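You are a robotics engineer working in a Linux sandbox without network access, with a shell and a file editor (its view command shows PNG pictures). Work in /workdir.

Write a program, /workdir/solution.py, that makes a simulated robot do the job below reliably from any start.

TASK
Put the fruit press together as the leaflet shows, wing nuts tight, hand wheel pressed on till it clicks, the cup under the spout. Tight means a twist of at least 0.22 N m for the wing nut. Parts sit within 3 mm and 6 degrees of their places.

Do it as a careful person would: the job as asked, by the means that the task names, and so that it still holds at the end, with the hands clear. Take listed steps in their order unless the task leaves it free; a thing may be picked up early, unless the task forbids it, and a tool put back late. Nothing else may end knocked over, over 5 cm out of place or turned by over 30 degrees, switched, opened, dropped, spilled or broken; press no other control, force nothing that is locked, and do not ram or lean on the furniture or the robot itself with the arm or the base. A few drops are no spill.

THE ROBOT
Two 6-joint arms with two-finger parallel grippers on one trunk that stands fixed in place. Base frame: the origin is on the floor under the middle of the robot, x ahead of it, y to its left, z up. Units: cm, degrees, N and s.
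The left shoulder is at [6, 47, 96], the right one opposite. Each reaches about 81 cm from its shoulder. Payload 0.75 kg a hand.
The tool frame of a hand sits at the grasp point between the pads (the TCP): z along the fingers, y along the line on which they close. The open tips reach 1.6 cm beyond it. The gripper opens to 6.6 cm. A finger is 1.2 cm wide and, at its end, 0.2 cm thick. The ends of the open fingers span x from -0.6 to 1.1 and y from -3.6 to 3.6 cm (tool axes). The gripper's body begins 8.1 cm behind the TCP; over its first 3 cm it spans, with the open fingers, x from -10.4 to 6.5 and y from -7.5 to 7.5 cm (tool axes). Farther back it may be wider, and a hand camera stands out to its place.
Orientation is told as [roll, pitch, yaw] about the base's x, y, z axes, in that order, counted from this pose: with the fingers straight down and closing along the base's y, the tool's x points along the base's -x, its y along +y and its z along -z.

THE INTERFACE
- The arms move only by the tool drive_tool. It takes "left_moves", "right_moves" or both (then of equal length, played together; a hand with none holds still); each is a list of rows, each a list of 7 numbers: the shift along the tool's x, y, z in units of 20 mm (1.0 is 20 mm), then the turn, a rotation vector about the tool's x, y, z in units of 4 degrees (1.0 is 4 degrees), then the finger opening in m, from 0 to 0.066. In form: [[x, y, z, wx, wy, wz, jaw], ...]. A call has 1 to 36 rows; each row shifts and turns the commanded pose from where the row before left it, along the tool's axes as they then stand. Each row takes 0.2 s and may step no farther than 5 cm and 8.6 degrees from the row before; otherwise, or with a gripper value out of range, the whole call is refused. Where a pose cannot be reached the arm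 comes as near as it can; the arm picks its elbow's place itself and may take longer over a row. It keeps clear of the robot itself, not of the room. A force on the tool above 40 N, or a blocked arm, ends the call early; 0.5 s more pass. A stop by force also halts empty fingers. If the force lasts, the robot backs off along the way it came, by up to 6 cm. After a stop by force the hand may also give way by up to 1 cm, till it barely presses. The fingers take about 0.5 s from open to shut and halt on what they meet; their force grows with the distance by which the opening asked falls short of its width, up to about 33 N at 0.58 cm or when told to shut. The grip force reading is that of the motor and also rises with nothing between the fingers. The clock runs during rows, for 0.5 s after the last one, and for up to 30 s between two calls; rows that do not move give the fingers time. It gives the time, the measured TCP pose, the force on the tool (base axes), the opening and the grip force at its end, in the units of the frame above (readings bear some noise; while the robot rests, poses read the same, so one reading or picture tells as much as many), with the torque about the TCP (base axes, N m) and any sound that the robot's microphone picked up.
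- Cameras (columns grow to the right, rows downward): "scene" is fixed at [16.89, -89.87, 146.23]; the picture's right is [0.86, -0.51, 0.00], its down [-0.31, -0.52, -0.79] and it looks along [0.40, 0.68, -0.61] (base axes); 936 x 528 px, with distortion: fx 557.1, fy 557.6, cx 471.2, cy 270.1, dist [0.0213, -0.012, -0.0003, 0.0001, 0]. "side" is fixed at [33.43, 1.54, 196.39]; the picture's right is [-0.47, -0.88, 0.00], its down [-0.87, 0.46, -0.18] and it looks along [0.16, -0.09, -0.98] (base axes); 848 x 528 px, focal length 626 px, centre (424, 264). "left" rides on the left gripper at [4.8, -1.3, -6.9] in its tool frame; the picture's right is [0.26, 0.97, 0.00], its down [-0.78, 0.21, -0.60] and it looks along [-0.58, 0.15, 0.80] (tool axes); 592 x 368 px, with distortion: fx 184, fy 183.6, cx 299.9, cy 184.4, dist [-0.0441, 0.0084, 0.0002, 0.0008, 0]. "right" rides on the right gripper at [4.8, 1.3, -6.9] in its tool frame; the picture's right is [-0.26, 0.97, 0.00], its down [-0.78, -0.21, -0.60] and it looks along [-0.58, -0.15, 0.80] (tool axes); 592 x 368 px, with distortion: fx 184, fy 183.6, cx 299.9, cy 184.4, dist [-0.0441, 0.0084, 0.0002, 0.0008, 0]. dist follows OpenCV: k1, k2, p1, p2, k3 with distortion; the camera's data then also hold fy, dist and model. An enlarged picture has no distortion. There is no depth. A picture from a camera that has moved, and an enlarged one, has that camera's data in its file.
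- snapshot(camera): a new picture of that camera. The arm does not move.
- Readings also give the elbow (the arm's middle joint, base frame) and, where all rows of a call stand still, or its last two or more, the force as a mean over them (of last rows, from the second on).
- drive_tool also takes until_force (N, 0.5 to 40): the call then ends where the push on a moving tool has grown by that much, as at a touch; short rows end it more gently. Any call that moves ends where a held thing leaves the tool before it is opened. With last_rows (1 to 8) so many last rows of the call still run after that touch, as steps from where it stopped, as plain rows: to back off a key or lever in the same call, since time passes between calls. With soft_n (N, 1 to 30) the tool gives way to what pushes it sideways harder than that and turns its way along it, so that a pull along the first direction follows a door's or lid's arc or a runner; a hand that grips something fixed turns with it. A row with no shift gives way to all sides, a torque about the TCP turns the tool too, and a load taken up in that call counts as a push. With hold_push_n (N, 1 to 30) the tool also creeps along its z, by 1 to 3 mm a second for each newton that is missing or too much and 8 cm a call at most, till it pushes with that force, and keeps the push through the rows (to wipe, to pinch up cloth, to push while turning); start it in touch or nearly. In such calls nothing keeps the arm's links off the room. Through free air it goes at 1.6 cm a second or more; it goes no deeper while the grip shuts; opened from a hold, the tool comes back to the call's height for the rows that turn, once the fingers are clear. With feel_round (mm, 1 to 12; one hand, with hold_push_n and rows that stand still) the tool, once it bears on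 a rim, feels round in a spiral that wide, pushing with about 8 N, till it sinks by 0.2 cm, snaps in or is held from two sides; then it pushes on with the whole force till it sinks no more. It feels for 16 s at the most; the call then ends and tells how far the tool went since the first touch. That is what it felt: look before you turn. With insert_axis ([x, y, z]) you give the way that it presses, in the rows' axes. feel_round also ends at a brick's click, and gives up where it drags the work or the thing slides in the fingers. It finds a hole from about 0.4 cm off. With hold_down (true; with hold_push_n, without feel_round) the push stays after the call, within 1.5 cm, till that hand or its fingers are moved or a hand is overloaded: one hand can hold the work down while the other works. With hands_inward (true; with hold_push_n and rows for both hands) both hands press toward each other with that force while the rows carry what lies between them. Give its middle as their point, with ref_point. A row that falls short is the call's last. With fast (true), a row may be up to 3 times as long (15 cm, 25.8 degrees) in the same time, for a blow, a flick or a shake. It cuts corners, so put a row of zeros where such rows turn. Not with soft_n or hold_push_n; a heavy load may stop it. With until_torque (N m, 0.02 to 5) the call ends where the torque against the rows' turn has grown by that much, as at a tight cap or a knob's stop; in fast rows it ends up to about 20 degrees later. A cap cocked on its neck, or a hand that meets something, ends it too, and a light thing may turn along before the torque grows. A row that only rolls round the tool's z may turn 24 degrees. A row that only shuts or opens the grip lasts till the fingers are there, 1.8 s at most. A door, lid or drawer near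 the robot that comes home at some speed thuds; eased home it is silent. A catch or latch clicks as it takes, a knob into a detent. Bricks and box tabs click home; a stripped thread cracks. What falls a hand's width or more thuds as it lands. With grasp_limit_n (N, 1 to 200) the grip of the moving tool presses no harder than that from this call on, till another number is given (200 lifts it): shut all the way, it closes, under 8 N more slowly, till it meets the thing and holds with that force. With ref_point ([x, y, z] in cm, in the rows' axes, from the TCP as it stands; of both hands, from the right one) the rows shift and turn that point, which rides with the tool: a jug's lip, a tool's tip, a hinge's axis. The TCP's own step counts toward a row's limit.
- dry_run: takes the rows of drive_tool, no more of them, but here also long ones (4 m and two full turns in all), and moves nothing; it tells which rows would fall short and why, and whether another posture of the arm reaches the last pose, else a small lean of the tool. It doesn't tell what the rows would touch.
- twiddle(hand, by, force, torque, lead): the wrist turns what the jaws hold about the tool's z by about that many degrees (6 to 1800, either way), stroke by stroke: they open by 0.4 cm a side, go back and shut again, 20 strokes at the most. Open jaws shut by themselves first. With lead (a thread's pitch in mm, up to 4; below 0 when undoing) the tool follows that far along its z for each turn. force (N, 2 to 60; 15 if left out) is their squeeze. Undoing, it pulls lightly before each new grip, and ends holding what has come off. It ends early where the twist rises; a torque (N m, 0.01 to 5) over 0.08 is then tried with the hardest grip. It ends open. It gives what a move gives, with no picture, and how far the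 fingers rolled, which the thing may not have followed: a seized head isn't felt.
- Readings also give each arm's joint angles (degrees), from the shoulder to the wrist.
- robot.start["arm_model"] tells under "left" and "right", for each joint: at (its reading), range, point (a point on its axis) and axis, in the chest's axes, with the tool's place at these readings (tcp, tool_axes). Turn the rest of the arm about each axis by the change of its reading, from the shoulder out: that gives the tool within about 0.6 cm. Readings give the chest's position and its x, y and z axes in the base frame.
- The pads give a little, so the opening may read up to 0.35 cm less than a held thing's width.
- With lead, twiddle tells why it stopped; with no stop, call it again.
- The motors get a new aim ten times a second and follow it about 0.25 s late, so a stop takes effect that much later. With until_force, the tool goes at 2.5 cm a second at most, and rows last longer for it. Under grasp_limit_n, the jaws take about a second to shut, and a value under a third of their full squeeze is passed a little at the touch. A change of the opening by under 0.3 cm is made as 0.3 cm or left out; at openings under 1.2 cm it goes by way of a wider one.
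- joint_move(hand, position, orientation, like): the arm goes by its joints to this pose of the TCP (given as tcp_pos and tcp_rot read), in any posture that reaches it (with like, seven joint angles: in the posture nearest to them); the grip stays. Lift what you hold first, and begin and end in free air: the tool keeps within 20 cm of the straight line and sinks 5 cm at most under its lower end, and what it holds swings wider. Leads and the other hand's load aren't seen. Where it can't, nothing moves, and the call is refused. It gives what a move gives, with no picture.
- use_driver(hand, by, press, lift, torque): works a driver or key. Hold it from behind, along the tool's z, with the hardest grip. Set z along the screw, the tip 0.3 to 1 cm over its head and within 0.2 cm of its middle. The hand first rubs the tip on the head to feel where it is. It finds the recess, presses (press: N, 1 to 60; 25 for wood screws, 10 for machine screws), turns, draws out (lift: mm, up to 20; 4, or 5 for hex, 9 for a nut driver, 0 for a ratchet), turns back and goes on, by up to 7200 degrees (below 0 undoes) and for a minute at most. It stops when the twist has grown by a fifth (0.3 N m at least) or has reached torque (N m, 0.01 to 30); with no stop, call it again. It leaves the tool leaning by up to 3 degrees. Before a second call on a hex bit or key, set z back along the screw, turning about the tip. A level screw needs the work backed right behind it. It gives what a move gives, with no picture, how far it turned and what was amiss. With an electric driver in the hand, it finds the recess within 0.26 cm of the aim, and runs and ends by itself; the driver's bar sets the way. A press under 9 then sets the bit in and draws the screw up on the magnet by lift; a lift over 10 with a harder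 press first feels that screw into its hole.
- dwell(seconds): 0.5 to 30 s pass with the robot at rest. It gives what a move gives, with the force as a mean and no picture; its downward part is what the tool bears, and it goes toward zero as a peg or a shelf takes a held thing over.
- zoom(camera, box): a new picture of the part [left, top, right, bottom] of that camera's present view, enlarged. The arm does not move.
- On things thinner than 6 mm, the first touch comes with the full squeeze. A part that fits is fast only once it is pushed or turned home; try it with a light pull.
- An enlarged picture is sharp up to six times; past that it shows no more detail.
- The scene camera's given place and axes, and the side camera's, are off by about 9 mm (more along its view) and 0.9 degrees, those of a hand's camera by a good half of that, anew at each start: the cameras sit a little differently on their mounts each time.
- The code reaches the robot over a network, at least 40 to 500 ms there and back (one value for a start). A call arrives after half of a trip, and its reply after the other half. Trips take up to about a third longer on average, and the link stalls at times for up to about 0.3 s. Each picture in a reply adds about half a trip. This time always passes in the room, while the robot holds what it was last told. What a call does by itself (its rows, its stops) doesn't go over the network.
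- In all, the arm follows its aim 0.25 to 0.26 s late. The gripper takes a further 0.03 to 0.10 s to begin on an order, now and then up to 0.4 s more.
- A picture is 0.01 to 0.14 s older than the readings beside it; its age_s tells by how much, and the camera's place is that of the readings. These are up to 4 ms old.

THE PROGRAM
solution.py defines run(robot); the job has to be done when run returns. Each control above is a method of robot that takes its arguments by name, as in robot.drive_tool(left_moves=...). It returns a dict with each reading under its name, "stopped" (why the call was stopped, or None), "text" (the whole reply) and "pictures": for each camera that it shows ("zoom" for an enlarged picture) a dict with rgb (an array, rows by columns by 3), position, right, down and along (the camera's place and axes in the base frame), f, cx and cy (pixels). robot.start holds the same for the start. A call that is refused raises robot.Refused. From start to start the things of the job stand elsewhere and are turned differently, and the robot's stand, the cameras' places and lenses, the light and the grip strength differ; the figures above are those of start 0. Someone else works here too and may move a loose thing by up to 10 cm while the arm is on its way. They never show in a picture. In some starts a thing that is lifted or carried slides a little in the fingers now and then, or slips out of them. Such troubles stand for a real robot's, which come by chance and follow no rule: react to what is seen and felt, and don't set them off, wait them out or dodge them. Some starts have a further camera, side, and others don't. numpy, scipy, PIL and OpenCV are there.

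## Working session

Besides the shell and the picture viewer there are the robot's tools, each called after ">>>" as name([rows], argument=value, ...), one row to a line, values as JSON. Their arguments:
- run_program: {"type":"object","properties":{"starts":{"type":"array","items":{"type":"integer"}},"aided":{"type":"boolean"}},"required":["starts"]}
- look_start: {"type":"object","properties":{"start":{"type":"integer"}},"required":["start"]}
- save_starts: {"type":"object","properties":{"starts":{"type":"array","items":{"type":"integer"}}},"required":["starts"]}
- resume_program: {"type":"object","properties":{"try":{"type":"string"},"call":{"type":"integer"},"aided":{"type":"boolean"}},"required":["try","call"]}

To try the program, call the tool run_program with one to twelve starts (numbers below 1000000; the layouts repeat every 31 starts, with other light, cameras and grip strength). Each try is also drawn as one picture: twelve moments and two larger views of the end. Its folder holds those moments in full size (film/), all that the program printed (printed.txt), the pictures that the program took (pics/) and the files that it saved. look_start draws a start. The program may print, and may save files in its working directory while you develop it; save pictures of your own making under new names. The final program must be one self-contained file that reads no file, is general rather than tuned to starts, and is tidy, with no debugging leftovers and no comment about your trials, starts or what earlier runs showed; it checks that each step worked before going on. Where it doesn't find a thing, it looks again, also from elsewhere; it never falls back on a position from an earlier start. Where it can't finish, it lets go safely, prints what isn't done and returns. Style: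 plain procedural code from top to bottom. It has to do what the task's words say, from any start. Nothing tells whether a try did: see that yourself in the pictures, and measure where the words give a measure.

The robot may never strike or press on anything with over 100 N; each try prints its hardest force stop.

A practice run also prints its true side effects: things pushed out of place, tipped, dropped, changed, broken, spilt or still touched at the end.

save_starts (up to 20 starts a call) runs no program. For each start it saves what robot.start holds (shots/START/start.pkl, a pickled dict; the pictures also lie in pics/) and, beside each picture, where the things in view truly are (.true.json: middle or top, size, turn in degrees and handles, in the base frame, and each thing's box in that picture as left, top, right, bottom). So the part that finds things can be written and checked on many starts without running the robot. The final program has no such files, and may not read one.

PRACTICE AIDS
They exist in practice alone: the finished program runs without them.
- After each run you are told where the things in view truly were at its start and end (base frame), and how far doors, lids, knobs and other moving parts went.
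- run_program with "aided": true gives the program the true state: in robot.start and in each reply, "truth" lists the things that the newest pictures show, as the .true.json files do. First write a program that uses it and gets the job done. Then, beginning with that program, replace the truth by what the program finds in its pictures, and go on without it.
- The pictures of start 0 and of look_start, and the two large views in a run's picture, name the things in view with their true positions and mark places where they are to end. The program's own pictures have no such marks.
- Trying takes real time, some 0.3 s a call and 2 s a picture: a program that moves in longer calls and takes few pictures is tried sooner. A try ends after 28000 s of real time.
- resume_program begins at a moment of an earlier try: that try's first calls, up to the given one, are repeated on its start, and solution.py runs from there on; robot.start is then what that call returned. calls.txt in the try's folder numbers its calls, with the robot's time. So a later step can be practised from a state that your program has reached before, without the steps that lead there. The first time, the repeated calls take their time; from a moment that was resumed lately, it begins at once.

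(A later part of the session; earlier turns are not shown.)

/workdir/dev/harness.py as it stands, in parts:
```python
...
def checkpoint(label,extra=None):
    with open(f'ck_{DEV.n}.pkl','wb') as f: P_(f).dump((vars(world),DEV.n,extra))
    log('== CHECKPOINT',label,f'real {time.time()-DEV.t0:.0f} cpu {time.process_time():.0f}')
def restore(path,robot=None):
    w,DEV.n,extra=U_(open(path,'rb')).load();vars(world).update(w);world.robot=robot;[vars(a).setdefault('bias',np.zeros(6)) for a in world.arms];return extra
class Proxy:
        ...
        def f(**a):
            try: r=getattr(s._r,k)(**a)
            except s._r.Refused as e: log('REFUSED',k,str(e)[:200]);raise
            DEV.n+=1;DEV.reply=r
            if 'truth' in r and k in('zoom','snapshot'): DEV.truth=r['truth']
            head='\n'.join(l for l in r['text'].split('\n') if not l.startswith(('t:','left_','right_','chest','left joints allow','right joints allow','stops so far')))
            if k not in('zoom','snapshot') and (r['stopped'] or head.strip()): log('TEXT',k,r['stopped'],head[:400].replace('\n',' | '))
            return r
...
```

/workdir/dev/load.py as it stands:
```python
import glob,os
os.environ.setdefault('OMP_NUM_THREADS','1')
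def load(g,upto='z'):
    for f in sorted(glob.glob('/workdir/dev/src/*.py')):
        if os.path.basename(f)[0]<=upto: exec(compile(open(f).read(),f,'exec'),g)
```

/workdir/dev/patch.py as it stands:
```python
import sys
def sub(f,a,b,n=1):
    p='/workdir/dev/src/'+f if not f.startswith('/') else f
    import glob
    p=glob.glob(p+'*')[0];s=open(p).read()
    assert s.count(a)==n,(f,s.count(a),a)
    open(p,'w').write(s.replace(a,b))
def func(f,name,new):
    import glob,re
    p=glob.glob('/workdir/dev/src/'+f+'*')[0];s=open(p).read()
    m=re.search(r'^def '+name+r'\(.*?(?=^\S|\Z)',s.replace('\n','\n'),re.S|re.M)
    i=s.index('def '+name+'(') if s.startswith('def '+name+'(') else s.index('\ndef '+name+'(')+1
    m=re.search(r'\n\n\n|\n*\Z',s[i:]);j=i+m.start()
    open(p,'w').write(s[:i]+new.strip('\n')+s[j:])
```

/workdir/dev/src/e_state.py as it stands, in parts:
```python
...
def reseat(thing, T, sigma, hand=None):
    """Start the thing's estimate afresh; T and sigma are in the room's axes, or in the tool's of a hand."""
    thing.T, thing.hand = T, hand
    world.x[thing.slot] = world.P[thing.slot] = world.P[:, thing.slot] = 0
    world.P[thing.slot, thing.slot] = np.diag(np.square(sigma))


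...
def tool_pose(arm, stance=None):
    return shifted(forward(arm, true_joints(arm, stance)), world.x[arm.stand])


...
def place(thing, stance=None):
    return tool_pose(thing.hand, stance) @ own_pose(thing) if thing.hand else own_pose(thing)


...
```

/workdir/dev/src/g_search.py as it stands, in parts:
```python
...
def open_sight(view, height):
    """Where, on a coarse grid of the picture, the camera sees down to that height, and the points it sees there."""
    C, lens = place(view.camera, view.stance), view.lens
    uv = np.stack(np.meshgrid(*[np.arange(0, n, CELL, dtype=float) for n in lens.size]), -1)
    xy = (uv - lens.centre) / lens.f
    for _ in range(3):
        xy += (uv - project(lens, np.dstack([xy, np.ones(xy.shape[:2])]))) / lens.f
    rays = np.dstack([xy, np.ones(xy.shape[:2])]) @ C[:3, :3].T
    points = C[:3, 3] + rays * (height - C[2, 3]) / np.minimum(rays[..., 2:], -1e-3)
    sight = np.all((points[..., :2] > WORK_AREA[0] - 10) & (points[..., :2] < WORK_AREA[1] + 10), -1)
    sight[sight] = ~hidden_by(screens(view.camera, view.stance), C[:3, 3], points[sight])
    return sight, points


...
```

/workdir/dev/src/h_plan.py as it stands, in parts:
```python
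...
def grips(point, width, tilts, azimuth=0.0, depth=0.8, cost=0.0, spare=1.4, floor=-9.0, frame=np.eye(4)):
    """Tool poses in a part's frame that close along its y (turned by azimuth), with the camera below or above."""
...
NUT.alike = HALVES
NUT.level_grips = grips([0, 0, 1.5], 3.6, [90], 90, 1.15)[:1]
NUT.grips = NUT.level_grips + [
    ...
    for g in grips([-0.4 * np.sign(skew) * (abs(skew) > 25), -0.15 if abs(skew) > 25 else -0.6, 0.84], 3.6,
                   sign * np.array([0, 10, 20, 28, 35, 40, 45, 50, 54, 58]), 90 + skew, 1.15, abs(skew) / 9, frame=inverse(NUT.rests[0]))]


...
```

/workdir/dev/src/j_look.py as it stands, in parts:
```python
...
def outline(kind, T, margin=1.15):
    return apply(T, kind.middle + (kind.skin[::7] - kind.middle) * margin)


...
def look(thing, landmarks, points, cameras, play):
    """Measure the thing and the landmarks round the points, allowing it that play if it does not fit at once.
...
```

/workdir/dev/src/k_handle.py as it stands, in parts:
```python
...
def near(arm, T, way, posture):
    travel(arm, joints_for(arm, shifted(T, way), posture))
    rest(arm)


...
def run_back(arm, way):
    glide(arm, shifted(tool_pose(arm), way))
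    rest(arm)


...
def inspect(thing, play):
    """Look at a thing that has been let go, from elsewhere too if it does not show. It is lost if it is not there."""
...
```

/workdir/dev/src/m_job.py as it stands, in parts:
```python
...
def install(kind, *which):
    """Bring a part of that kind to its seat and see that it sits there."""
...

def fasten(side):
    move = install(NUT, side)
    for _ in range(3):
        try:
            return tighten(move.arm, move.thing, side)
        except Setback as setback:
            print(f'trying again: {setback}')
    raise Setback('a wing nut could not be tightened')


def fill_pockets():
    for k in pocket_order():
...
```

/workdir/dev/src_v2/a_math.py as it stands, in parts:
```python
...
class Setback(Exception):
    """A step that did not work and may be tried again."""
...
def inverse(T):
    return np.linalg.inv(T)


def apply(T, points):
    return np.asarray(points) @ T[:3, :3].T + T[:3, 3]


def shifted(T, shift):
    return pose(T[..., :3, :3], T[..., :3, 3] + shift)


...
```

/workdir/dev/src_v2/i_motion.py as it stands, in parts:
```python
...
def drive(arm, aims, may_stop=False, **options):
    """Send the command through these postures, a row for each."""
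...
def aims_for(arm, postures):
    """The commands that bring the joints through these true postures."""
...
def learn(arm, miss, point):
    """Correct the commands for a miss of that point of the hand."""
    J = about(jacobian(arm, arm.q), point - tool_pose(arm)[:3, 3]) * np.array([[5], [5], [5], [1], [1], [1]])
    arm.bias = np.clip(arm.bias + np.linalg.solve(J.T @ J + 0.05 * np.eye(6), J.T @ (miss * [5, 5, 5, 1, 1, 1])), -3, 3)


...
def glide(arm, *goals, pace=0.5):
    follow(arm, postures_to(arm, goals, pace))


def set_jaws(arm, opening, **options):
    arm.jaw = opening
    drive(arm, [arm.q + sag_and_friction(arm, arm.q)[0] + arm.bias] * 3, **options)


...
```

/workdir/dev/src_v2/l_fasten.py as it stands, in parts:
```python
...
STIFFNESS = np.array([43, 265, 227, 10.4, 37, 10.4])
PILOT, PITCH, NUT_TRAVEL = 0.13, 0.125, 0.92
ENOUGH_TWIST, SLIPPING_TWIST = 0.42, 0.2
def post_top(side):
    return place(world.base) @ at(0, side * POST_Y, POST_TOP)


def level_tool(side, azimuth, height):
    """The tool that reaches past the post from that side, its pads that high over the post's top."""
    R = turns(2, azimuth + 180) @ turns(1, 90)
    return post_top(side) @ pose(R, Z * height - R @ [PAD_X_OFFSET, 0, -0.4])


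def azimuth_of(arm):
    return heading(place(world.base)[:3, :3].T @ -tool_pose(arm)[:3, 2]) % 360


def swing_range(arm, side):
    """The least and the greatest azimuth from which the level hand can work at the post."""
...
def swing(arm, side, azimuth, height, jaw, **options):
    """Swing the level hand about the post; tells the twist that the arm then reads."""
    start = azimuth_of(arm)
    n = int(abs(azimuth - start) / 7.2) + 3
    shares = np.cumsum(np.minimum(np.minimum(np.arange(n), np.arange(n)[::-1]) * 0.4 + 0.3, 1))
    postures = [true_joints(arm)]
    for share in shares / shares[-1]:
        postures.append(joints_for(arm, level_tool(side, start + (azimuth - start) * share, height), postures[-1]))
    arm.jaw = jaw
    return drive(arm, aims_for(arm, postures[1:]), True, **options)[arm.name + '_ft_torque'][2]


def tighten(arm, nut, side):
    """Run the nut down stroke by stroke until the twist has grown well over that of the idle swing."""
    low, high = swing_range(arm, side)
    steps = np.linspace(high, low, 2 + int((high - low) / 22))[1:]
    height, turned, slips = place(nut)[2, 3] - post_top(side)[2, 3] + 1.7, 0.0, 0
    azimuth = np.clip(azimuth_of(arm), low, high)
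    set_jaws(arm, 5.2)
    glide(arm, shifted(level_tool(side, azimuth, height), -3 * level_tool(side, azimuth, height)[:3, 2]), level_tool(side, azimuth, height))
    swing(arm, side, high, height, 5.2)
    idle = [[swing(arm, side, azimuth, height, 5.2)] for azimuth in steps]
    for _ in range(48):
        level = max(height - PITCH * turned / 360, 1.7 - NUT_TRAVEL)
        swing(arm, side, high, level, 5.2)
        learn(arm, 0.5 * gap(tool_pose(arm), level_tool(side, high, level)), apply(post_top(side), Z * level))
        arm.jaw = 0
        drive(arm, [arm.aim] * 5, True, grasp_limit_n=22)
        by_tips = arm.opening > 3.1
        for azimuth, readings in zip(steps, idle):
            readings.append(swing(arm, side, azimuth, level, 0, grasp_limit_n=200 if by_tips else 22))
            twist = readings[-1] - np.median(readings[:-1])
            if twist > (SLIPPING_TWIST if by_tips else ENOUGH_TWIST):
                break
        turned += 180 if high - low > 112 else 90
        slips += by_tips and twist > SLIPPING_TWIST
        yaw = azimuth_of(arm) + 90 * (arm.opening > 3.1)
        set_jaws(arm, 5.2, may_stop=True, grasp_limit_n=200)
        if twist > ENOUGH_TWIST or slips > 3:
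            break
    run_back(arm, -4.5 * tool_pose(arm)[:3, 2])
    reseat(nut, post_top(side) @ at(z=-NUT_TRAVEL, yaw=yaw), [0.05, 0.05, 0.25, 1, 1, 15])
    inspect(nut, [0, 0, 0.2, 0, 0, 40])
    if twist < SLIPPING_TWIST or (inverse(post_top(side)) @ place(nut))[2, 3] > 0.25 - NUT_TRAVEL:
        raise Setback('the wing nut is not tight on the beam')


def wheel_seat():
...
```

View /workdir/pics/tmp.jpg

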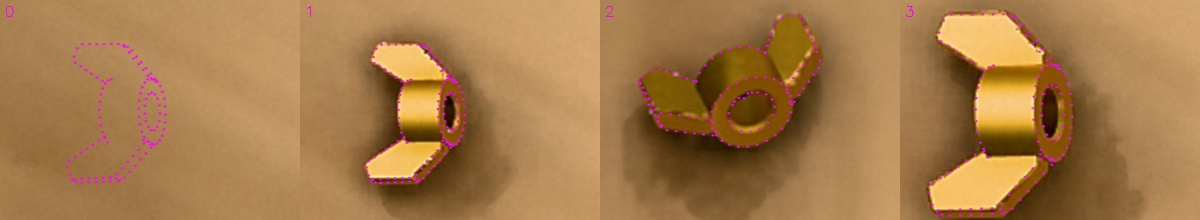

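```bash
cd /workdir/dev; python - <<'E'
from patch import *
sub('h_',"NUT.level_grips = grips([0, 0, 1.5], 3.6, [90], 90, 1.15)[:1]","NUT.level_grips = grips([0, 0, 1.5], 3.6, [90], 90, 1.15)[:1] + grips([0, 0, 1.25], 3.6, [90], 90, 1.3, 3)[:1]")
sub('h_',"frame=inverse(NUT.rests[0]))]","frame=inverse(NUT.rests[0]))]\nNUT.grips += grips([0, -0.2, 0.66], 3.6, range(-48, 49, 12), 90, 1.2, 2, floor=0.22, frame=inverse(NUT.rests[3]))")
sub('l_',"return drive(arm, aims_for(arm, postures[1:]), True, **options)","return drive(arm, aims_for(arm, postures[1:]), **options)")
func('l_','tighten','''
def tighten(arm, nut, side):
    """Run the nut down stroke by stroke until the twist has grown well over that of the idle swing."""
    low, high = swing_range(arm, side)
    steps, slips = np.linspace(high, low, 2 + int((high - low) / 22))[1:], 0
    depth = post_top(side)[2, 3] - place(nut)[2, 3]
    set_jaws(arm, 5.2, may_stop=True, grasp_limit_n=200)
    tool = level_tool(side, np.clip(azimuth_of(arm), low, high), WING_HEIGHT - depth)
    near(arm, tool, -4.5 * tool[:3, 2], arm.q)
    glide(arm, shifted(tool, -4.5 * tool[:3, 2]), tool)
    swing(arm, side, high, WING_HEIGHT - depth, 5.2)
    idle = [[swing(arm, side, azimuth, WING_HEIGHT - depth, 5.2)] for azimuth in steps]
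    for _ in range(48):
        level = WING_HEIGHT - depth
        swing(arm, side, high, level, 5.2)
        learn(arm, 0.5 * gap(tool_pose(arm), level_tool(side, high, level)), apply(post_top(side), Z * level))
        arm.jaw = 0
        drive(arm, [arm.aim] * 5, grasp_limit_n=22)
        by_tips = arm.opening > 3.1
        for azimuth, readings in zip(steps, idle):
            readings.append(swing(arm, side, azimuth, level, 0, grasp_limit_n=200 if by_tips else 22))
            twist = readings[-1] - np.median(readings[:-1])
            if twist > (SLIPPING_TWIST if by_tips else ENOUGH_TWIST):
                break
        depth = min(depth + PITCH * (0.5 if high - low > 112 else 0.25), NUT_TRAVEL)
        reseat(nut, post_top(side) @ at(z=-depth, yaw=azimuth_of(arm) + 90 * (arm.opening > 3.1)), [0.05, 0.05, 0.25, 1, 1, 15])
        slips += by_tips and twist > SLIPPING_TWIST
        set_jaws(arm, 5.2, grasp_limit_n=200)
        if twist > ENOUGH_TWIST or slips > 3:
            break
    run_back(arm, -4.5 * tool_pose(arm)[:3, 2])
    inspect(nut, [0, 0, 0.2, 0, 0, 40])
    if twist < SLIPPING_TWIST or (inverse(post_top(side)) @ place(nut))[2, 3] > 0.25 - NUT_TRAVEL:
        raise Setback('the wing nut is not tight on the beam')
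''')
sub('l_',"PILOT, PITCH, NUT_TRAVEL = 0.13, 0.125, 0.92","PILOT, PITCH, NUT_TRAVEL, WING_HEIGHT = 0.13, 0.125, 0.92, 1.7")
sub('m_',"    for _ in range(3):\n        try:\n            return tighten","    for _ in range(SETBACKS):\n        try:\n            return tighten")
sub('/workdir/dev/harness.py',"            head='\\n'.join","""            if k not in('zoom','snapshot'):
                h=a.get('hand') or ('left' if 'left_moves' in a else 'right')
                builtins.print(DEV.n,round(r['t'],1),'<'.join(f.name for f in traceback.extract_stack()[-3:-10:-1] if f.name not in('w','<lambda>','drive','follow','<listcomp>'))[:50],h[0],r[h+'_tcp_pos'],r[h+'_tcp_rot'],'F',r[h+'_ft_force'],r[h+'_ft_torque'],r[h+'_finger_gap'],r['stopped'] or '',file=open('readings.txt','a'))
            head='\\n'.join""")
E
cat > cfg.py <<'E'
E
sed -n '/^def peck/,/^def let_go/p' src/k_handle.py; cat mock.py | head -70; cat q.sh t_why.py
```

```text
def peck(move, entry, scatter):
    """Dab the part at the rim, righting the aim each time, until it dips in."""
    arm, depth = move.arm, 0.6 if entry else 0.3
    for k in range(5):
        aside = scatter * np.array([np.cos(2.5 * k), np.sin(2.5 * k), 0]) * (k > 0)
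        run_up(arm, tool_for(move, Z * (entry - depth) + aside), Z * (depth + 0.6))
        miss = miss_of(move)
        if -miss[2] < entry - 0.25 or entry < 0.5 and norm(miss[:2] + aside[:2]) < 0.08:
            return True
        learn(arm, np.r_[0.8 * (miss + aside)[:2], np.zeros(4)], apply(tool_pose(arm), foot_of(move)))
    return False


def lower(move):
    """Take the part down until it stands or sticks."""
    for push in (0.4, 1.0, 1.6):
        glide(move.arm, tool_for(move, -Z * push))
        if miss_of(move)[2] > -0.3:
            break


def thread_in(move, entry):
    """Bring the part from just over its rim down into its seat."""
    arm, where = move.arm, move.put.spot
    way = 0.8 * unit(where.path[0])
    for attempt in range(4):
        settle(arm, tool_for(move, Z * (entry + 0.6)), foot_of(move), way, 0.3)
        look_at_seat(move, entry, [arm.camera] + fixed_cameras())
        if attempt == 1:
            second_look(move, entry)
        settle(arm, tool_for(move, Z * (entry + 0.4)), foot_of(move), way, 0.15)
        if peck(move, entry, 0.06 * attempt * bool(entry)):
            if entry:
                lower(move)
            if -miss_of(move)[2] < max(entry / 2, 0.4) and (not where.finish or where.finish(move)):
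                return
        glide(arm, shifted(tool_pose(arm), Z * (entry + 0.8 + miss_of(move)[2])))
    raise Setback(f'the {move.thing.kind.name} did not go in')


def let_go(move):
# offline test of the whole job: ideal arms, stubbed vision, collision audit of every row
from t_plan import *
import dbg,traceback,importlib
G=vars(dbg);src={}
for f in ('l_fasten','m_job'): exec(compile(open(f'/workdir/dev/src/{f}.py').read(),f'/workdir/dev/src/{f}.py','exec'),G)
M=Record(width={},out=[],worst={},calls=0,pics=0,label='',rows=0)
def note(s): print(s,end=' ',flush=True)
class Fake:
    class Refused(Exception): pass
    def __init__(s): s.cmd={a.name:a.q+sag_and_friction(a,a.q)[0] for a in world.arms};s.q={a.name:a.q.copy() for a in world.arms};s.gap={'left':6.6,'right':6.6}
    def go(s,a,aim):
        s.cmd[a.name]=aim;sag,fr=sag_and_friction(a,s.q[a.name]);s.q[a.name]=np.clip(s.q[a.name],aim-sag-fr,aim-sag+fr);M.rows+=1
        if AUDIT: audit(a,s.q[a.name],s.gap[a.name])
    def reply(s,text=''):
        M.calls+=1;r=dict(t=0,stopped=None,text=text)
        for a in world.arms:
            q=s.q[a.name];T=forward(a,q)
            r.update({a.name+'_joint angles':np.insert(q*a.mirror,2,0),a.name+'_tcp_pos':T[:3,3],a.name+'_tcp_rot':Rotation.from_matrix(T[:3,:3]@FINGERS_DOWN).as_euler('xyz',degrees=True),
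                      a.name+'_finger_gap':s.gap[a.name],a.name+'_ft_torque':[0,0,M.twist()],a.name+'_ft_force':[0,0,0]})
        return r
    def drive_tool(s,**k):
        a=next(a for a in world.arms if a.name+'_moves' in k);rows=np.array(k[a.name+'_moves']);T=forward(a,s.cmd[a.name])
        if not 1<=len(rows)<=36 or norm(rows[:,:3]).max()*2>5 or norm(rows[:,3:6]).max()*4>8.6 or not np.isfinite(rows).all():
            note(f'REFUSED[{len(rows)} {norm(rows[:,:3]).max()*2:.1f} {norm(rows[:,3:6]).max()*4:.1f} {sys._getframe(3).f_code.co_name}/{sys._getframe(4).f_code.co_name}]');raise s.Refused
        for r in rows:
            T=T@pose(rot(r[3:6]*4),r[:3]*2);s.gap[a.name]=r[6]*100 if r[6]>0 else M.width[a.name]
            s.go(a,backward(a,T,s.cmd[a.name]))
        return s.reply('snap')
    def joint_move(s,hand,position,orientation,like):
        a=next(a for a in world.arms if a.name==hand);s.go(a,np.delete(like,2)*a.mirror);return s.reply()
M.twist=lambda:0.0
AUDIT=True
def audit(a,q,gap_):
    if M.label in('tighten','press_home','start_thread') and M.rows%5: return
    sh=arm_shapes(a,q,gap_)[:5]
    o=other_arm(a);T=[t for t in world.things if t is not a.held and not (t is M.thing and M.label in ('fetch','deliver','tighten','let_go'))]
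    O=shapes_of(T)+room()+arm_shapes(o,o.q,o.opening);names=[t.kind.name for t in T]+['table','wall','trunk']+['other']*6
    if a.held and M.label not in('let_go','thread_in','lower','fetch','press_home','start_thread'): sh.append((a.held.kind,tool_at(a,q)@own_pose(a.held)))
    if clearance(sh,scenery(O),0.1)<-0.12:
        d,n=min((clearance([x],scenery([y]),1),(NAMES+['held'])[i]+'/'+names[j]) for i,x in enumerate(sh) for j,y in enumerate(O))
        f=sys._getframe(3);st=[]
        while f and len(st)<7: st.append(f.f_code.co_name);f=f.f_back
        key=M.thing.kind.name[:3]+':'+n+'@'+'<'.join([x for x in st if x not in('drive','follow','call','w')][:2])
        M.worst[key]=min(M.worst.get(key,0),d)
def wrap_(name,before=None,after=None):
    f=G[name]
    def w(*a,**k):
        old,M.label=M.label,name
        if before: before(*a,**k)
        try: r=f(*a,**k)
        finally: M.label=old
        return after(r,*a,**k) if after else r
    G[name]=w
def bf(m): M.width[m.arm.name]=m.grip.width-0.15;M.thing=m.thing
wrap_('fetch',bf)
for n in('let_go','thread_in','lower','press_home','deliver'): wrap_(n)
def st(r,m,side,low):
    m.put.spot.homes=[post_top(side)@at(z=-PILOT,yaw=low+94)];m.put.way,m.put.opening=-4.5*tool_pose(m.arm)[:3,2],5.2;return True
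_st=G['start_thread']
def start_thread(m,side,low):
    g=G['glide'];n=[0]
    def once(*a,**k):
        n[0]+=1
        if n[0]==1: g(*a,**k)
    G['glide']=once
    try: return _st(m,side,low)
    finally: G['glide']=g
G['start_thread']=start_thread;wrap_('start_thread')
def bt(arm,nut,side):
    n=[0];M.width[arm.name]=0.9;M.thing=nut;note(f'sw{np.ptp(swing_range(arm,side)):.0f}')
#!/bin/bash
sed 's/{no arm can bring the \([a-z]*\)[^}]*}/NO-\1/g; s/\(NO-[a-z]* \)\1*/\1/g; s/{giving up[^}]*}//; s/| 0 calls 0 rows 0 pics//' "$@" | cut -c1-420
import os;os.environ['QUICK']='1'
from mock import *
from builtins import print
def lay(): print([(t.kind.name[:3],*place(t)[:2,3].round(0).astype(int).tolist(),round(heading(place(t)[:,0]))) for t in world.things if not t.seated and t.kind is not STAVE])
def first(kind,near=None):
    T=things(kind);return T[0] if near is None else min(T,key=lambda t:norm(place(t)[:2,3]-near))
def src(t,company=()):
    for a in world.arms: why(t,resting_spot(t.kind,place(t),company),a,f'src{place(t)[:2,3]}')
def tgt(t,*w):
    for a in world.arms: why(t,t.kind.seat(*w),a,'tg')
from builtins import print
```

```bash
cd /workdir/dev; python - <<'E'
from patch import *
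sub('l_',"""    inspect(nut, [0, 0, 0.2, 0, 0, 40])
    if twist < SLIPPING_TWIST or (inverse(post_top(side)) @ place(nut))[2, 3] > 0.25 - NUT_TRAVEL:
""","""    if twist < SLIPPING_TWIST:
        inspect(nut, [0, 0, 0.3, 0, 0, 40])
        raise Setback('the wing nut is still loose')
    if look(nut, [world.base], outline(NUT, place(nut), 2.5), world.cameras, [0, 0, 0.2, 0, 0, 40]) and (
            post_top(side)[2, 3] - place(nut)[2, 3] < NUT_TRAVEL - 0.25):
""")
sub('l_',"'the wing nut is not tight on the beam'","'the wing nut is not down on the beam'")
sub('l_',"        if twist > ENOUGH_TWIST or slips > 3:","        if twist > ENOUGH_TWIST or slips > 3 or misses > 2:")
sub('l_',"        by_tips = arm.opening > 3.1\n","        by_tips, misses = arm.opening > 3.1, misses + (arm.opening < 0.2)\n")
sub('l_',"steps, slips = np.linspace(high, low, 2 + int((high - low) / 22))[1:], 0","steps, slips, misses = np.linspace(high, low, 2 + int((high - low) / 22))[1:], 0, 0")
func('m_','fasten','''
def fasten(side):
    move = None
    for _ in range(SETBACKS):
        move = move if move and move.thing.seated else install(NUT, side)
        try:
            return tighten(move.arm, move.thing, side)
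        except Setback as setback:
            print(f'trying again: {setback}')
    raise Setback('a wing nut could not be tightened')
''')
sub('/workdir/dev/harness.py',"f'real {time.time()-DEV.t0:.0f} cpu {time.process_time():.0f}')\ndef restore","f'real {time.time()-DEV.t0:.0f} cpu {time.process_time():.0f} mem {__import__(\"resource\").getrusage(0).ru_maxrss//1000}')\ndef restore")
E
sed -n '70,200p' mock.py; timeout 500 python mock.py 24 | cut -c1-600
```

```text
    n=[0];M.width[arm.name]=0.9;M.thing=nut;note(f'sw{np.ptp(swing_range(arm,side)):.0f}')
    def tw(): n[0]+=1;return 0.0 if n[0]<25 else 1.0
    M.twist=tw
def at_(r,*a): M.twist=lambda:0.0
wrap_('tighten',bt,at_)
def nm(r,kind,*a):
    m,last=r
    if not last or m.cost>10: note(f'{m.thing.kind.name[:3]}:{m.arm.name[0]}{gname(m.grip)}:{m.cost:.0f}'+'>'*(not last)+'!'*(kind is not m.thing.kind))
    return r
wrap_('choose_move',after=nm)
def tv(c,p=None): M.pics+=1;return Record(camera=c)
G.update(take_view=tv,fit=lambda t,v,l=0:True,measure=lambda t,v:None,survey=lambda:None,set_up=lambda r:None,print=lambda s:note('{'+s.replace('trying again: ','')+' '+M.thing.kind.name+'@'+'>'.join(f.name for f in traceback.extract_tb(sys.exc_info()[2]) if f.name not in('w','install','<lambda>','run'))+'}'))
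if os.environ.get('QUICK'):
    def f_(m): pass
    def d_(m,last): reseat(m.thing,goal_of(m,home=True),STANDING)
    G.update(fetch=f_,deliver=d_,park=lambda a:0,inspect=lambda *a:0,tighten=lambda *a:0,check_table=lambda:0)
G['SETBACKS']=0 if os.environ.get('QUICK') else 2
def prepare(s):
    setup(s);world.robot=Fake();M.worst={};M.calls=M.pics=M.rows=0;M.thing=world.base
    for a in world.arms: a.aim=world.robot.cmd[a.name]
if __name__=='__main__':
  for s in map(int,sys.argv[1:]):
    prepare(s);t0=time.process_time();print(s,place(world.base)[:2,3],end=' ')
    try: G['run'](world.robot)
    except Exception: traceback.print_exc(limit=-4)
    print(f'| {M.calls} calls {M.rows} rows {M.pics} pics',round(time.process_time()-t0),'s',{k:round(float(v),1) for k,v in M.worst.items()} or '',flush=True)
24 [50.  0.] | 88 calls 622 rows 43 pics 31 s Traceback (most recent call last):
  File "/workdir/dev/mock.py", line 27, in drive_tool
    s.go(a,backward(a,T,s.cmd[a.name]))
    ~~~~^^^^^^^^^^^^^^^^^^^^^^^^^^^^^^^
  File "/workdir/dev/mock.py", line 13, in go
    if AUDIT: audit(a,s.q[a.name],s.gap[a.name])
              ~~~~~^^^^^^^^^^^^^^^^^^^^^^^^^^^^^
  File "/workdir/dev/mock.py", line 40, in audit
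    d,n=min((clearance([x],scenery([y]),1),(NAMES+['held'])[i]+'/'+names[j]) for i,x in enumerate(sh) for j,y in enumerate(O))
        ~~~^^^^^^^^^^^^^^^^^^^^^^^^^^^^^^^^^^^^^^^^^^^^^^^^^^^^^^^^^^^^^^^^^^^^^^^^^^^^^^^^^^^^^^^^^^^^^^^^^^^^^^^^^^^^^^^^^^^
  File "/workdir/dev/mock.py", line 40, in <genexpr>
    d,n=min((clearance([x],scenery([y]),1),(NAMES+['held'])[i]+'/'+names[j]) for i,x in enumerate(sh) for j,y in enumerate(O))
                                                                   ~~~~~^^^
IndexError: list index out of range
```

```bash
cd /workdir/dev; sed -i "s/\['other'\]\*6/['other']*7/" mock.py; timeout 500 python mock.py 24 | cut -c1-900
```

```text
24 [50.  0.] sw128 {the wing nut is not down on the beam nut@fasten>tighten} sw128 {the wing nut is not down on the beam nut@fasten>tighten} {giving up: a wing nut could not be tightened; not done: the left wing nut, the right wing nut, the hand wheel, the cup nut@fasten} | 415 calls 2826 rows 185 pics 56 s {'sta:fing/stave@glide<lower': -0.2, 'sta:fing/stave@rest<let_go': -0.2}/workdir/dev/src/i_motion.py:8: UserWarning: Gimbal lock detected. Setting third angle to zero since it is not possible to uniquely determine all angles.
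  reply = getattr(world.robot, control)(**arguments)
```

```bash
cd /workdir/dev; python - <<'E'
from patch import *
sub('l_',"        depth = min(depth + PITCH * (0.5 if high - low > 112 else 0.25), NUT_TRAVEL)\n","        depth = NUT_TRAVEL if twist > ENOUGH_TWIST else min(depth + PITCH * (0.5 if high - low > 112 else 0.25), NUT_TRAVEL)\n")
E
timeout 500 python mock.py 24 2>/dev/null | cut -c1-900
```

```text
24 [50.  0.] sw128 sw128 | 489 calls 3375 rows 218 pics 61 s {'sta:fing/stave@glide<lower': -0.2, 'sta:fing/stave@rest<let_go': -0.2}
```

>>> run_program(starts=[32,33,34,37,38,41,42,48], aided=true)

```text
start 32: the program ran to its end; ended at 563 s after 360 calls; force stops 8, the hardest at 40 N; side effects: fp stave5 is still touched; picture: runs/048_start32/film.png
truly, at the start (base frame, cm): oak stave middle [43.1, 43.2, 79.3], turned -76.0 degrees; oak stave middle [44.3, 38.1, 79.3], turned -76.0 degrees; oak stave middle [45.6, 33.1, 79.3], turned -76.0 degrees; oak stave middle [46.9, 28.0, 79.3], turned -76.0 degrees; oak stave middle [48.2, 23.0, 79.3], turned -76.0 degrees; oak stave middle [41.4, -9.6, 79.3], turned -79.0 degrees; oak stave middle [42.4, -14.7, 79.3], turned -79.0 degrees; oak stave middle [43.4, -19.8, 79.3], turned -79.0 degrees; oak stave middle [44.5, -24.9, 79.3], turned -79.0 degrees; oak stave middle [45.5, -30.0, 79.3], turned -79.0 degrees; post sleeve middle [48.2, 56.9, 77.0], turned -134.0 degrees; post sleeve middle [32.5, -12.1, 77.0], turned 155.0 degrees; strainer disc middle [31.1, 49.4, 75.5], turned 48.0 degrees; basket hoop middle [59.4, -25.7, 74.7], turned -177.0 degrees; press yoke middle [72.6, 33.0, 79.3], turned 177.0 degrees; enamel juice cup middle [29.5, 18.2, 75.9], turned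 142.0 degrees
truly, at the end (base frame, cm): oak stave middle [50.0, 10.6, 84.1], turned 179.0 degrees; oak stave middle [55.3, 6.7, 84.1], turned 108.0 degrees; oak stave middle [53.5, 9.7, 84.1], turned -36.0 degrees; oak stave middle [53.3, 0.5, 84.1], turned -144.0 degrees; oak stave middle [55.3, 3.3, 84.1], turned -109.0 degrees; oak stave middle [49.7, -0.3, 84.4], turned 0.0 degrees; oak stave middle [42.4, -14.7, 79.3], turned -79.0 degrees; oak stave middle [43.4, -19.8, 79.3], turned -78.0 degrees; oak stave middle [44.4, -24.9, 79.3], turned -78.0 degrees; oak stave middle [45.5, -30.0, 79.3], turned -78.0 degrees; post sleeve middle [48.2, 56.9, 77.0], turned -134.0 degrees; post sleeve middle [32.5, -12.1, 77.0], turned 155.0 degrees; strainer disc middle [50.2, 4.9, 81.1], turned 43.0 degrees; basket hoop middle [59.4, -25.7, 74.7], turned -177.0 degrees; press yoke middle [72.6, 33.0, 79.3], turned 177.0 degrees; enamel juice cup middle [29.5, 18.2, 75.9], turned 142.0 degrees
trying again: the stave sits askew
trying again: the arm met something on its way
trying again: the arm met something on its way
trying again: the arm met something on its way
trying again: the arm met something on its way
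trying again: the arm met something on its way
trying again: the arm met something on its way
giving up: the stave could not be put in its place; not done: the staves, the hoop, the left sleeve, the right sleeve, the yoke, the left wing nut, the right wing nut, the hand wheel, the cup

start 33: the program ran to its end; ended at 698 s after 238 calls; force stops 1, the hardest at 40 N; side effects: none; picture: runs/048_start33/film.png
truly, at the start (base frame, cm): oak stave middle [50.1, 33.7, 79.3], turned -83.0 degrees; oak stave middle [50.7, 28.5, 79.3], turned -83.0 degrees; oak stave middle [51.3, 23.3, 79.3], turned -83.0 degrees; oak stave middle [52.0, 18.2, 79.3], turned -83.0 degrees; oak stave middle [52.6, 13.0, 79.3], turned -83.0 degrees; oak stave middle [48.9, -25.5, 79.3], turned -89.0 degrees; oak stave middle [49.0, -30.7, 79.3], turned -89.0 degrees; oak stave middle [49.1, -35.9, 79.3], turned -89.0 degrees; oak stave middle [49.3, -41.1, 79.3], turned -89.0 degrees; oak stave middle [49.4, -46.3, 79.3], turned -89.0 degrees; post sleeve middle [38.7, 45.4, 77.0], turned 68.0 degrees; post sleeve middle [40.4, 5.4, 77.0], turned 144.0 degrees; strainer disc middle [38.4, 31.7, 75.5], turned -18.0 degrees; basket hoop middle [64.3, -43.5, 74.7], turned -99.0 degrees; press yoke middle [64.7, 24.3, 79.3], turned 83.0 degrees; enamel juice cup middle [47.0, 4.3, 75.9], turned 164.0 degrees
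truly, at the end (base frame, cm): oak stave middle [50.1, 33.7, 79.3], turned -83.0 degrees; oak stave middle [50.7, 28.5, 79.3], turned -83.0 degrees; oak stave middle [51.3, 23.3, 79.3], turned -83.0 degrees; oak stave middle [52.0, 18.2, 79.3], turned -83.0 degrees; oak stave middle [52.6, 13.0, 79.3], turned -83.0 degrees; oak stave middle [60.3, -3.2, 84.1], turned -72.0 degrees; oak stave middle [58.3, -9.6, 84.1], turned -144.0 degrees; oak stave middle [48.6, -35.9, 79.3], turned -89.0 degrees; oak stave middle [58.3, -0.4, 84.1], turned -36.0 degrees; oak stave middle [60.4, -6.8, 84.1], turned -108.0 degrees; post sleeve middle [38.7, 45.4, 77.0], turned 68.0 degrees; post sleeve middle [40.4, 5.4, 77.0], turned 144.0 degrees; strainer disc middle [55.1, -5.2, 81.1], turned -20.0 degrees; basket hoop middle [64.3, -43.5, 74.7], turned -99.0 degrees; press yoke middle [64.7, 24.3, 79.3], turned 83.0 degrees; enamel juice cup middle [47.0, 4.3, 75.9], turned 164.0 degrees
trying again: the arm met something on its way
trying again: no arm can bring the stave to its place
trying again: no arm can bring the stave to its place
trying again: no arm can bring the stave to its place
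trying again: no arm can bring the stave to its place
trying again: no arm can bring the stave to its place
trying again: no arm can bring the stave to its place
giving up: the stave could not be put in its place; not done: the staves, the hoop, the left sleeve, the right sleeve, the yoke, the left wing nut, the right wing nut, the hand wheel, the cup

start 34: the program ran to its end; ended at 1423 s after 662 calls; force stops 2, the hardest at 40 N; side effects: none; picture: runs/048_start34/film.png
truly, at the start (base frame, cm): oak stave middle [41.4, 33.8, 79.3], turned -92.0 degrees; oak stave middle [41.2, 28.6, 79.3], turned -92.0 degrees; oak stave middle [41.1, 23.4, 79.3], turned -92.0 degrees; oak stave middle [40.9, 18.2, 79.3], turned -92.0 degrees; oak stave middle [40.7, 13.1, 79.3], turned -92.0 degrees; oak stave middle [46.0, -24.6, 79.3], turned -90.0 degrees; oak stave middle [46.0, -29.8, 79.3], turned -90.0 degrees; oak stave middle [46.0, -35.0, 79.3], turned -90.0 degrees; oak stave middle [46.0, -40.2, 79.3], turned -90.0 degrees; oak stave middle [46.0, -45.4, 79.3], turned -90.0 degrees; post sleeve middle [66.9, 7.2, 77.0], turned 16.0 degrees; post sleeve middle [58.2, -36.1, 77.0], turned -13.0 degrees; strainer disc middle [36.8, 45.5, 75.5], turned 5.0 degrees; basket hoop middle [60.3, -23.6, 74.7], turned 107.0 degrees; press yoke middle [57.3, 35.2, 79.3], turned -96.0 degrees; enamel juice cup middle [40.5, 4.9, 75.9], turned -95.0 degrees
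truly, at the end (base frame, cm): oak stave middle [41.3, 33.8, 79.3], turned -93.0 degrees; oak stave middle [44.5, -3.2, 84.1], turned 72.0 degrees; oak stave middle [46.7, -9.5, 84.1], turned 145.0 degrees; oak stave middle [46.6, -0.3, 84.1], turned -144.0 degrees; oak stave middle [50.0, 0.6, 84.1], turned -180.0 degrees; oak stave middle [55.3, -3.2, 84.1], turned -72.0 degrees; oak stave middle [53.3, -0.5, 84.1], turned -36.0 degrees; oak stave middle [55.3, -6.7, 84.1], turned 72.0 degrees; oak stave middle [53.3, -9.6, 84.1], turned -145.0 degrees; oak stave middle [50.0, -10.6, 84.1], turned -2.0 degrees; post sleeve middle [66.9, 7.2, 77.0], turned 16.0 degrees; post sleeve middle [58.2, -36.1, 77.0], turned -13.0 degrees; strainer disc middle [50.1, -5.1, 81.1], turned -3.0 degrees; basket hoop middle [60.3, -23.6, 74.7], turned 107.0 degrees; press yoke middle [57.3, 35.2, 79.3], turned -96.0 degrees; enamel juice cup middle [40.5, 4.9, 75.9], turned -95.0 degrees
trying again: the stave sits badly in the fingers
trying again: the arm took another posture
trying again: the arm met something on its way
trying again: the arm met something on its way
trying again: the robot refused a move
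trying again: the robot refused a move
trying again: the stave is not where it was
trying again: no arm can bring the stave to its place
trying again: no arm can bring the stave to its place
trying again: no arm can bring the stave to its place
trying again: no arm can bring the stave to its place
trying again: no arm can bring the stave to its place
trying again: no arm can bring the stave to its place
giving up: the stave could not be put in its place; not done: the staves, the hoop, the left sleeve, the right sleeve, the yoke, the left wing nut, the right wing nut, the hand wheel, the cup

start 37: the program ran to its end; ended at 975 s after 531 calls; force stops 0; side effects: none; picture: runs/048_start37/film.png
truly, at the start (base frame, cm): oak stave middle [53.5, 33.1, 79.3], turned -89.0 degrees; oak stave middle [53.5, 27.9, 79.3], turned -89.0 degrees; oak stave middle [53.6, 22.7, 79.3], turned -89.0 degrees; oak stave middle [53.6, 17.5, 79.3], turned -89.0 degrees; oak stave middle [53.7, 12.3, 79.3], turned -89.0 degrees; oak stave middle [57.8, -28.2, 79.3], turned -89.0 degrees; oak stave middle [57.9, -33.4, 79.3], turned -89.0 degrees; oak stave middle [58.0, -38.6, 79.3], turned -89.0 degrees; oak stave middle [58.1, -43.8, 79.3], turned -89.0 degrees; oak stave middle [58.2, -49.0, 79.3], turned -89.0 degrees; post sleeve middle [48.6, -4.4, 77.0], turned -123.0 degrees; post sleeve middle [54.9, -22.1, 77.0], turned -131.0 degrees; strainer disc middle [41.2, 33.1, 75.5], turned -10.0 degrees; basket hoop middle [77.0, -44.4, 74.7], turned 71.0 degrees; press yoke middle [69.9, 17.0, 79.3], turned 71.0 degrees; enamel juice cup middle [47.1, 3.9, 75.9], turned -102.0 degrees
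truly, at the end (base frame, cm): oak stave middle [53.4, 33.2, 79.3], turned -90.0 degrees; oak stave middle [53.4, 28.0, 79.3], turned -90.0 degrees; oak stave middle [53.3, 22.8, 79.3], turned -90.0 degrees; oak stave middle [40.7, 2.4, 78.5], turned -41.0 degrees; oak stave middle [53.3, 12.4, 79.3], turned -90.0 degrees; oak stave middle [46.7, -19.9, 78.5], turned -129.0 degrees; oak stave middle [43.2, -14.9, 74.5], turned -146.0 degrees; oak stave middle [63.4, -5.2, 84.1], turned -36.0 degrees; oak stave middle [65.3, -11.7, 84.1], turned -106.0 degrees; oak stave middle [41.0, -19.2, 74.5], turned -141.0 degrees; post sleeve middle [48.6, -4.4, 77.0], turned -123.0 degrees; post sleeve middle [54.9, -22.1, 77.0], turned -131.0 degrees; strainer disc middle [60.1, -10.0, 81.1], turned -75.0 degrees; basket hoop middle [77.0, -44.4, 74.7], turned 71.0 degrees; press yoke middle [69.9, 17.0, 79.3], turned 71.0 degrees; enamel juice cup middle [47.1, 3.9, 75.9], turned -102.0 degrees
trying again: the strainer is not where it was
trying again: the arm took another posture
trying again: the stave did not go in
trying again: the fingers missed the stave
trying again: the stave did not go in
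trying again: the fingers missed the stave
trying again: the arm took another posture
trying again: the fingers missed the stave
trying again: the arm took another posture
giving up: the stave could not be put in its place; not done: the staves, the hoop, the left sleeve, the right sleeve, the yoke, the left wing nut, the right wing nut, the hand wheel, the cup

start 38: the program ran to its end; ended at 591 s after 259 calls; force stops 0; side effects: fp stave1 is still touched; picture: runs/048_start38/film.png
truly, at the start (base frame, cm): oak stave middle [59.5, 48.8, 79.3], turned -88.0 degrees; oak stave middle [59.7, 43.6, 79.3], turned -88.0 degrees; oak stave middle [59.9, 38.4, 79.3], turned -88.0 degrees; oak stave middle [60.1, 33.2, 79.3], turned -88.0 degrees; oak stave middle [60.3, 28.0, 79.3], turned -88.0 degrees; oak stave middle [59.2, -15.3, 79.3], turned -87.0 degrees; oak stave middle [59.5, -20.5, 79.3], turned -87.0 degrees; oak stave middle [59.8, -25.7, 79.3], turned -87.0 degrees; oak stave middle [60.2, -30.9, 79.3], turned -87.0 degrees; oak stave middle [60.5, -36.0, 79.3], turned -87.0 degrees; post sleeve middle [44.7, 16.5, 77.0], turned -101.0 degrees; post sleeve middle [62.2, -41.5, 77.0], turned -171.0 degrees; strainer disc middle [49.1, 54.4, 75.5], turned 4.0 degrees; basket hoop middle [74.1, -28.8, 74.7], turned -2.0 degrees; press yoke middle [74.6, 27.0, 79.3], turned -113.0 degrees; enamel juice cup middle [50.5, -5.1, 75.9], turned -40.0 degrees
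truly, at the end (base frame, cm): oak stave middle [70.3, 3.3, 84.1], turned -108.0 degrees; oak stave middle [31.1, 47.2, 113.6], turned 0.0 degrees; oak stave middle [59.8, 38.4, 79.3], turned -88.0 degrees; oak stave middle [60.0, 33.2, 79.3], turned -88.0 degrees; oak stave middle [60.2, 28.0, 79.3], turned -88.0 degrees; oak stave middle [59.2, -15.3, 79.3], turned -87.0 degrees; oak stave middle [59.5, -20.5, 79.3], turned -87.0 degrees; oak stave middle [59.8, -25.7, 79.3], turned -87.0 degrees; oak stave middle [60.2, -30.9, 79.3], turned -87.0 degrees; oak stave middle [60.5, -36.0, 79.3], turned -87.0 degrees; post sleeve middle [44.7, 16.5, 77.0], turned -101.0 degrees; post sleeve middle [62.2, -41.5, 77.0], turned -171.0 degrees; strainer disc middle [65.2, 4.9, 81.1], turned -33.0 degrees; basket hoop middle [74.1, -28.8, 74.7], turned -2.0 degrees; press yoke middle [74.6, 27.0, 79.3], turned -113.0 degrees; enamel juice cup middle [50.5, -5.1, 75.9], turned -40.0 degrees
trying again: the stave did not go in
trying again: there is no place to put down the stave
trying again: there is no place to put down the stave
trying again: there is no place to put down the stave
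trying again: there is no place to put down the stave
trying again: there is no place to put down the stave
trying again: there is no place to put down the stave
giving up: the stave could not be put in its place; not done: the staves, the hoop, the left sleeve, the right sleeve, the yoke, the left wing nut, the right wing nut, the hand wheel, the cup

start 41: the program ran to its end; ended at 1325 s after 577 calls; force stops 1, the hardest at 44 N; side effects: none; picture: runs/048_start41/film.png
truly, at the start (base frame, cm): oak stave middle [53.3, 47.2, 79.3], turned -98.0 degrees; oak stave middle [52.5, 42.0, 79.3], turned -98.0 degrees; oak stave middle [51.8, 36.9, 79.3], turned -98.0 degrees; oak stave middle [51.1, 31.7, 79.3], turned -98.0 degrees; oak stave middle [50.4, 26.6, 79.3], turned -98.0 degrees; oak stave middle [51.6, -15.0, 79.3], turned -92.0 degrees; oak stave middle [51.5, -20.2, 79.3], turned -92.0 degrees; oak stave middle [51.3, -25.4, 79.3], turned -92.0 degrees; oak stave middle [51.1, -30.6, 79.3], turned -92.0 degrees; oak stave middle [51.0, -35.8, 79.3], turned -92.0 degrees; post sleeve middle [69.6, 23.3, 77.0], turned -103.0 degrees; post sleeve middle [67.4, 5.6, 77.0], turned -92.0 degrees; strainer disc middle [38.5, 37.5, 75.5], turned 163.0 degrees; basket hoop middle [73.6, -29.5, 74.7], turned 92.0 degrees; press yoke middle [68.2, 42.2, 79.3], turned 93.0 degrees; enamel juice cup middle [34.1, 5.5, 75.9], turned -50.0 degrees
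truly, at the end (base frame, cm): oak stave middle [60.4, 6.7, 84.1], turned -72.0 degrees; oak stave middle [35.2, 41.1, 74.5], turned -106.0 degrees; oak stave middle [55.0, 10.7, 84.1], turned -180.0 degrees; oak stave middle [58.3, 0.5, 84.1], turned -144.0 degrees; oak stave middle [60.3, 3.3, 84.1], turned -108.0 degrees; oak stave middle [51.7, 0.5, 84.1], turned -36.0 degrees; oak stave middle [49.7, 6.7, 84.1], turned -108.0 degrees; oak stave middle [51.7, 9.5, 84.1], turned -144.0 degrees; oak stave middle [55.0, -0.6, 84.1], turned 179.0 degrees; oak stave middle [58.3, 9.5, 84.1], turned -37.0 degrees; post sleeve middle [69.6, 23.3, 77.0], turned -103.0 degrees; post sleeve middle [67.4, 5.6, 77.0], turned -92.0 degrees; strainer disc middle [55.2, 4.9, 81.1], turned 166.0 degrees; basket hoop middle [73.6, -29.5, 74.7], turned 92.0 degrees; press yoke middle [68.2, 42.2, 79.3], turned 93.0 degrees; enamel juice cup middle [34.1, 5.5, 75.9], turned -50.0 degrees
trying again: the stave did not go in
trying again: the stave is not where it was
trying again: no arm can bring the stave to its place
trying again: no arm can bring the stave to its place
trying again: no arm can bring the stave to its place
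trying again: no arm can bring the stave to its place
trying again: no arm can bring the stave to its place
trying again: no arm can bring the stave to its place
trying again: no arm can bring the stave to its place
giving up: the stave could not be put in its place; not done: the staves, the hoop, the left sleeve, the right sleeve, the yoke, the left wing nut, the right wing nut, the hand wheel, the cup

start 42: the program ran to its end; ended at 2314 s after 1177 calls; force stops 0; side effects: none; picture: runs/048_start42/film.png
truly, at the start (base frame, cm): oak stave middle [40.4, 40.1, 79.3], turned -92.0 degrees; oak stave middle [40.3, 34.9, 79.3], turned -92.0 degrees; oak stave middle [40.1, 29.7, 79.3], turned -92.0 degrees; oak stave middle [40.0, 24.5, 79.3], turned -92.0 degrees; oak stave middle [39.8, 19.3, 79.3], turned -92.0 degrees; oak stave middle [33.6, -18.5, 79.3], turned -88.0 degrees; oak stave middle [33.8, -23.7, 79.3], turned -88.0 degrees; oak stave middle [34.0, -28.9, 79.3], turned -88.0 degrees; oak stave middle [34.1, -34.1, 79.3], turned -88.0 degrees; oak stave middle [34.3, -39.3, 79.3], turned -88.0 degrees; post sleeve middle [51.1, 46.5, 77.0], turned -143.0 degrees; post sleeve middle [51.4, -9.2, 77.0], turned 30.0 degrees; strainer disc middle [32.4, 50.5, 75.5], turned -163.0 degrees; basket hoop middle [49.1, -24.8, 74.7], turned 15.0 degrees; press yoke middle [55.0, 31.0, 79.3], turned 70.0 degrees; enamel juice cup middle [36.5, 8.8, 75.9], turned -168.0 degrees
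truly, at the end (base frame, cm): oak stave middle [50.3, 1.7, 84.1], turned 108.0 degrees; oak stave middle [41.7, 4.6, 84.1], turned 36.0 degrees; oak stave middle [45.0, 5.6, 84.1], turned -180.0 degrees; oak stave middle [48.3, 4.5, 84.1], turned -36.0 degrees; oak stave middle [39.7, 1.8, 84.1], turned -109.0 degrees; oak stave middle [48.3, -4.6, 84.1], turned -143.0 degrees; oak stave middle [50.4, -1.7, 84.1], turned 72.0 degrees; oak stave middle [45.0, -5.6, 84.1], turned 0.0 degrees; oak stave middle [39.7, -1.7, 84.1], turned -72.0 degrees; oak stave middle [41.7, -4.5, 84.1], turned 144.0 degrees; post sleeve middle [45.0, 9.8, 88.8], turned 171.0 degrees; post sleeve middle [45.0, -9.8, 88.8], turned -33.0 degrees; strainer disc middle [45.1, -0.2, 81.1], turned 178.0 degrees; basket hoop middle [45.1, 0.1, 88.2], turned -32.0 degrees; press yoke middle [45.0, 0.0, 94.9], turned 90.0 degrees; enamel juice cup middle [32.7, 0.0, 76.2], turned -147.0 degrees
trying again: the stave sits askew
trying again: the arm met something on its way
trying again: the arm met something on its way

start 48: the program ran to its end; ended at 1159 s after 575 calls; force stops 1, the hardest at 40 N; side effects: fp stave5 is still touched; picture: runs/048_start48/film.png
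truly, at the start (base frame, cm): oak stave middle [58.4, 48.7, 79.3], turned -80.0 degrees; oak stave middle [59.3, 43.6, 79.3], turned -80.0 degrees; oak stave middle [60.2, 38.5, 79.3], turned -80.0 degrees; oak stave middle [61.0, 33.4, 79.3], turned -80.0 degrees; oak stave middle [61.9, 28.2, 79.3], turned -80.0 degrees; oak stave middle [55.9, -18.5, 79.3], turned -89.0 degrees; oak stave middle [56.0, -23.7, 79.3], turned -89.0 degrees; oak stave middle [56.1, -28.9, 79.3], turned -89.0 degrees; oak stave middle [56.2, -34.1, 79.3], turned -89.0 degrees; oak stave middle [56.3, -39.3, 79.3], turned -89.0 degrees; post sleeve middle [52.6, 15.1, 77.0], turned -49.0 degrees; post sleeve middle [50.9, -2.2, 77.0], turned -150.0 degrees; strainer disc middle [47.1, 44.5, 75.5], turned 168.0 degrees; basket hoop middle [69.5, -36.8, 74.7], turned 175.0 degrees; press yoke middle [72.8, 30.4, 79.3], turned -92.0 degrees; enamel juice cup middle [43.9, 19.5, 75.9], turned -113.0 degrees
truly, at the end (base frame, cm): oak stave middle [65.3, 3.3, 84.1], turned -110.0 degrees; oak stave middle [65.2, 38.4, 75.1], turned 37.0 degrees; oak stave middle [65.3, 6.7, 84.1], turned -73.0 degrees; oak stave middle [56.7, 30.0, 75.9], turned 103.0 degrees; oak stave middle [63.5, 22.2, 75.8], turned 102.0 degrees; oak stave middle [63.0, 9.5, 84.3], turned -36.0 degrees; oak stave middle [55.8, -23.8, 79.3], turned -89.0 degrees; oak stave middle [55.9, -29.0, 79.3], turned -89.0 degrees; oak stave middle [56.1, -34.2, 79.3], turned -89.0 degrees; oak stave middle [56.2, -39.4, 79.3], turned -89.0 degrees; post sleeve middle [52.6, 15.1, 77.0], turned -49.0 degrees; post sleeve middle [50.9, -2.2, 77.0], turned -150.0 degrees; strainer disc middle [60.0, 4.9, 81.1], turned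 135.0 degrees; basket hoop middle [69.5, -36.8, 74.7], turned 175.0 degrees; press yoke middle [72.8, 30.4, 79.3], turned -92.0 degrees; enamel juice cup middle [43.9, 19.5, 75.9], turned -113.0 degrees
trying again: the stave did not go in
trying again: the fingers missed the stave
trying again: the stave did not go in
trying again: the fingers missed the stave
trying again: the fingers missed the stave
trying again: the stave did not go in
trying again: the stave slipped out of the fingers
trying again: the robot refused a move
trying again: the arm met something on its way
trying again: the robot refused a move
trying again: the robot refused a move
trying again: the robot refused a move
trying again: the robot refused a move
giving up: the stave could not be put in its place; not done: the staves, the hoop, the left sleeve, the right sleeve, the yoke, the left wing nut, the right wing nut, the hand wheel, the cup
```

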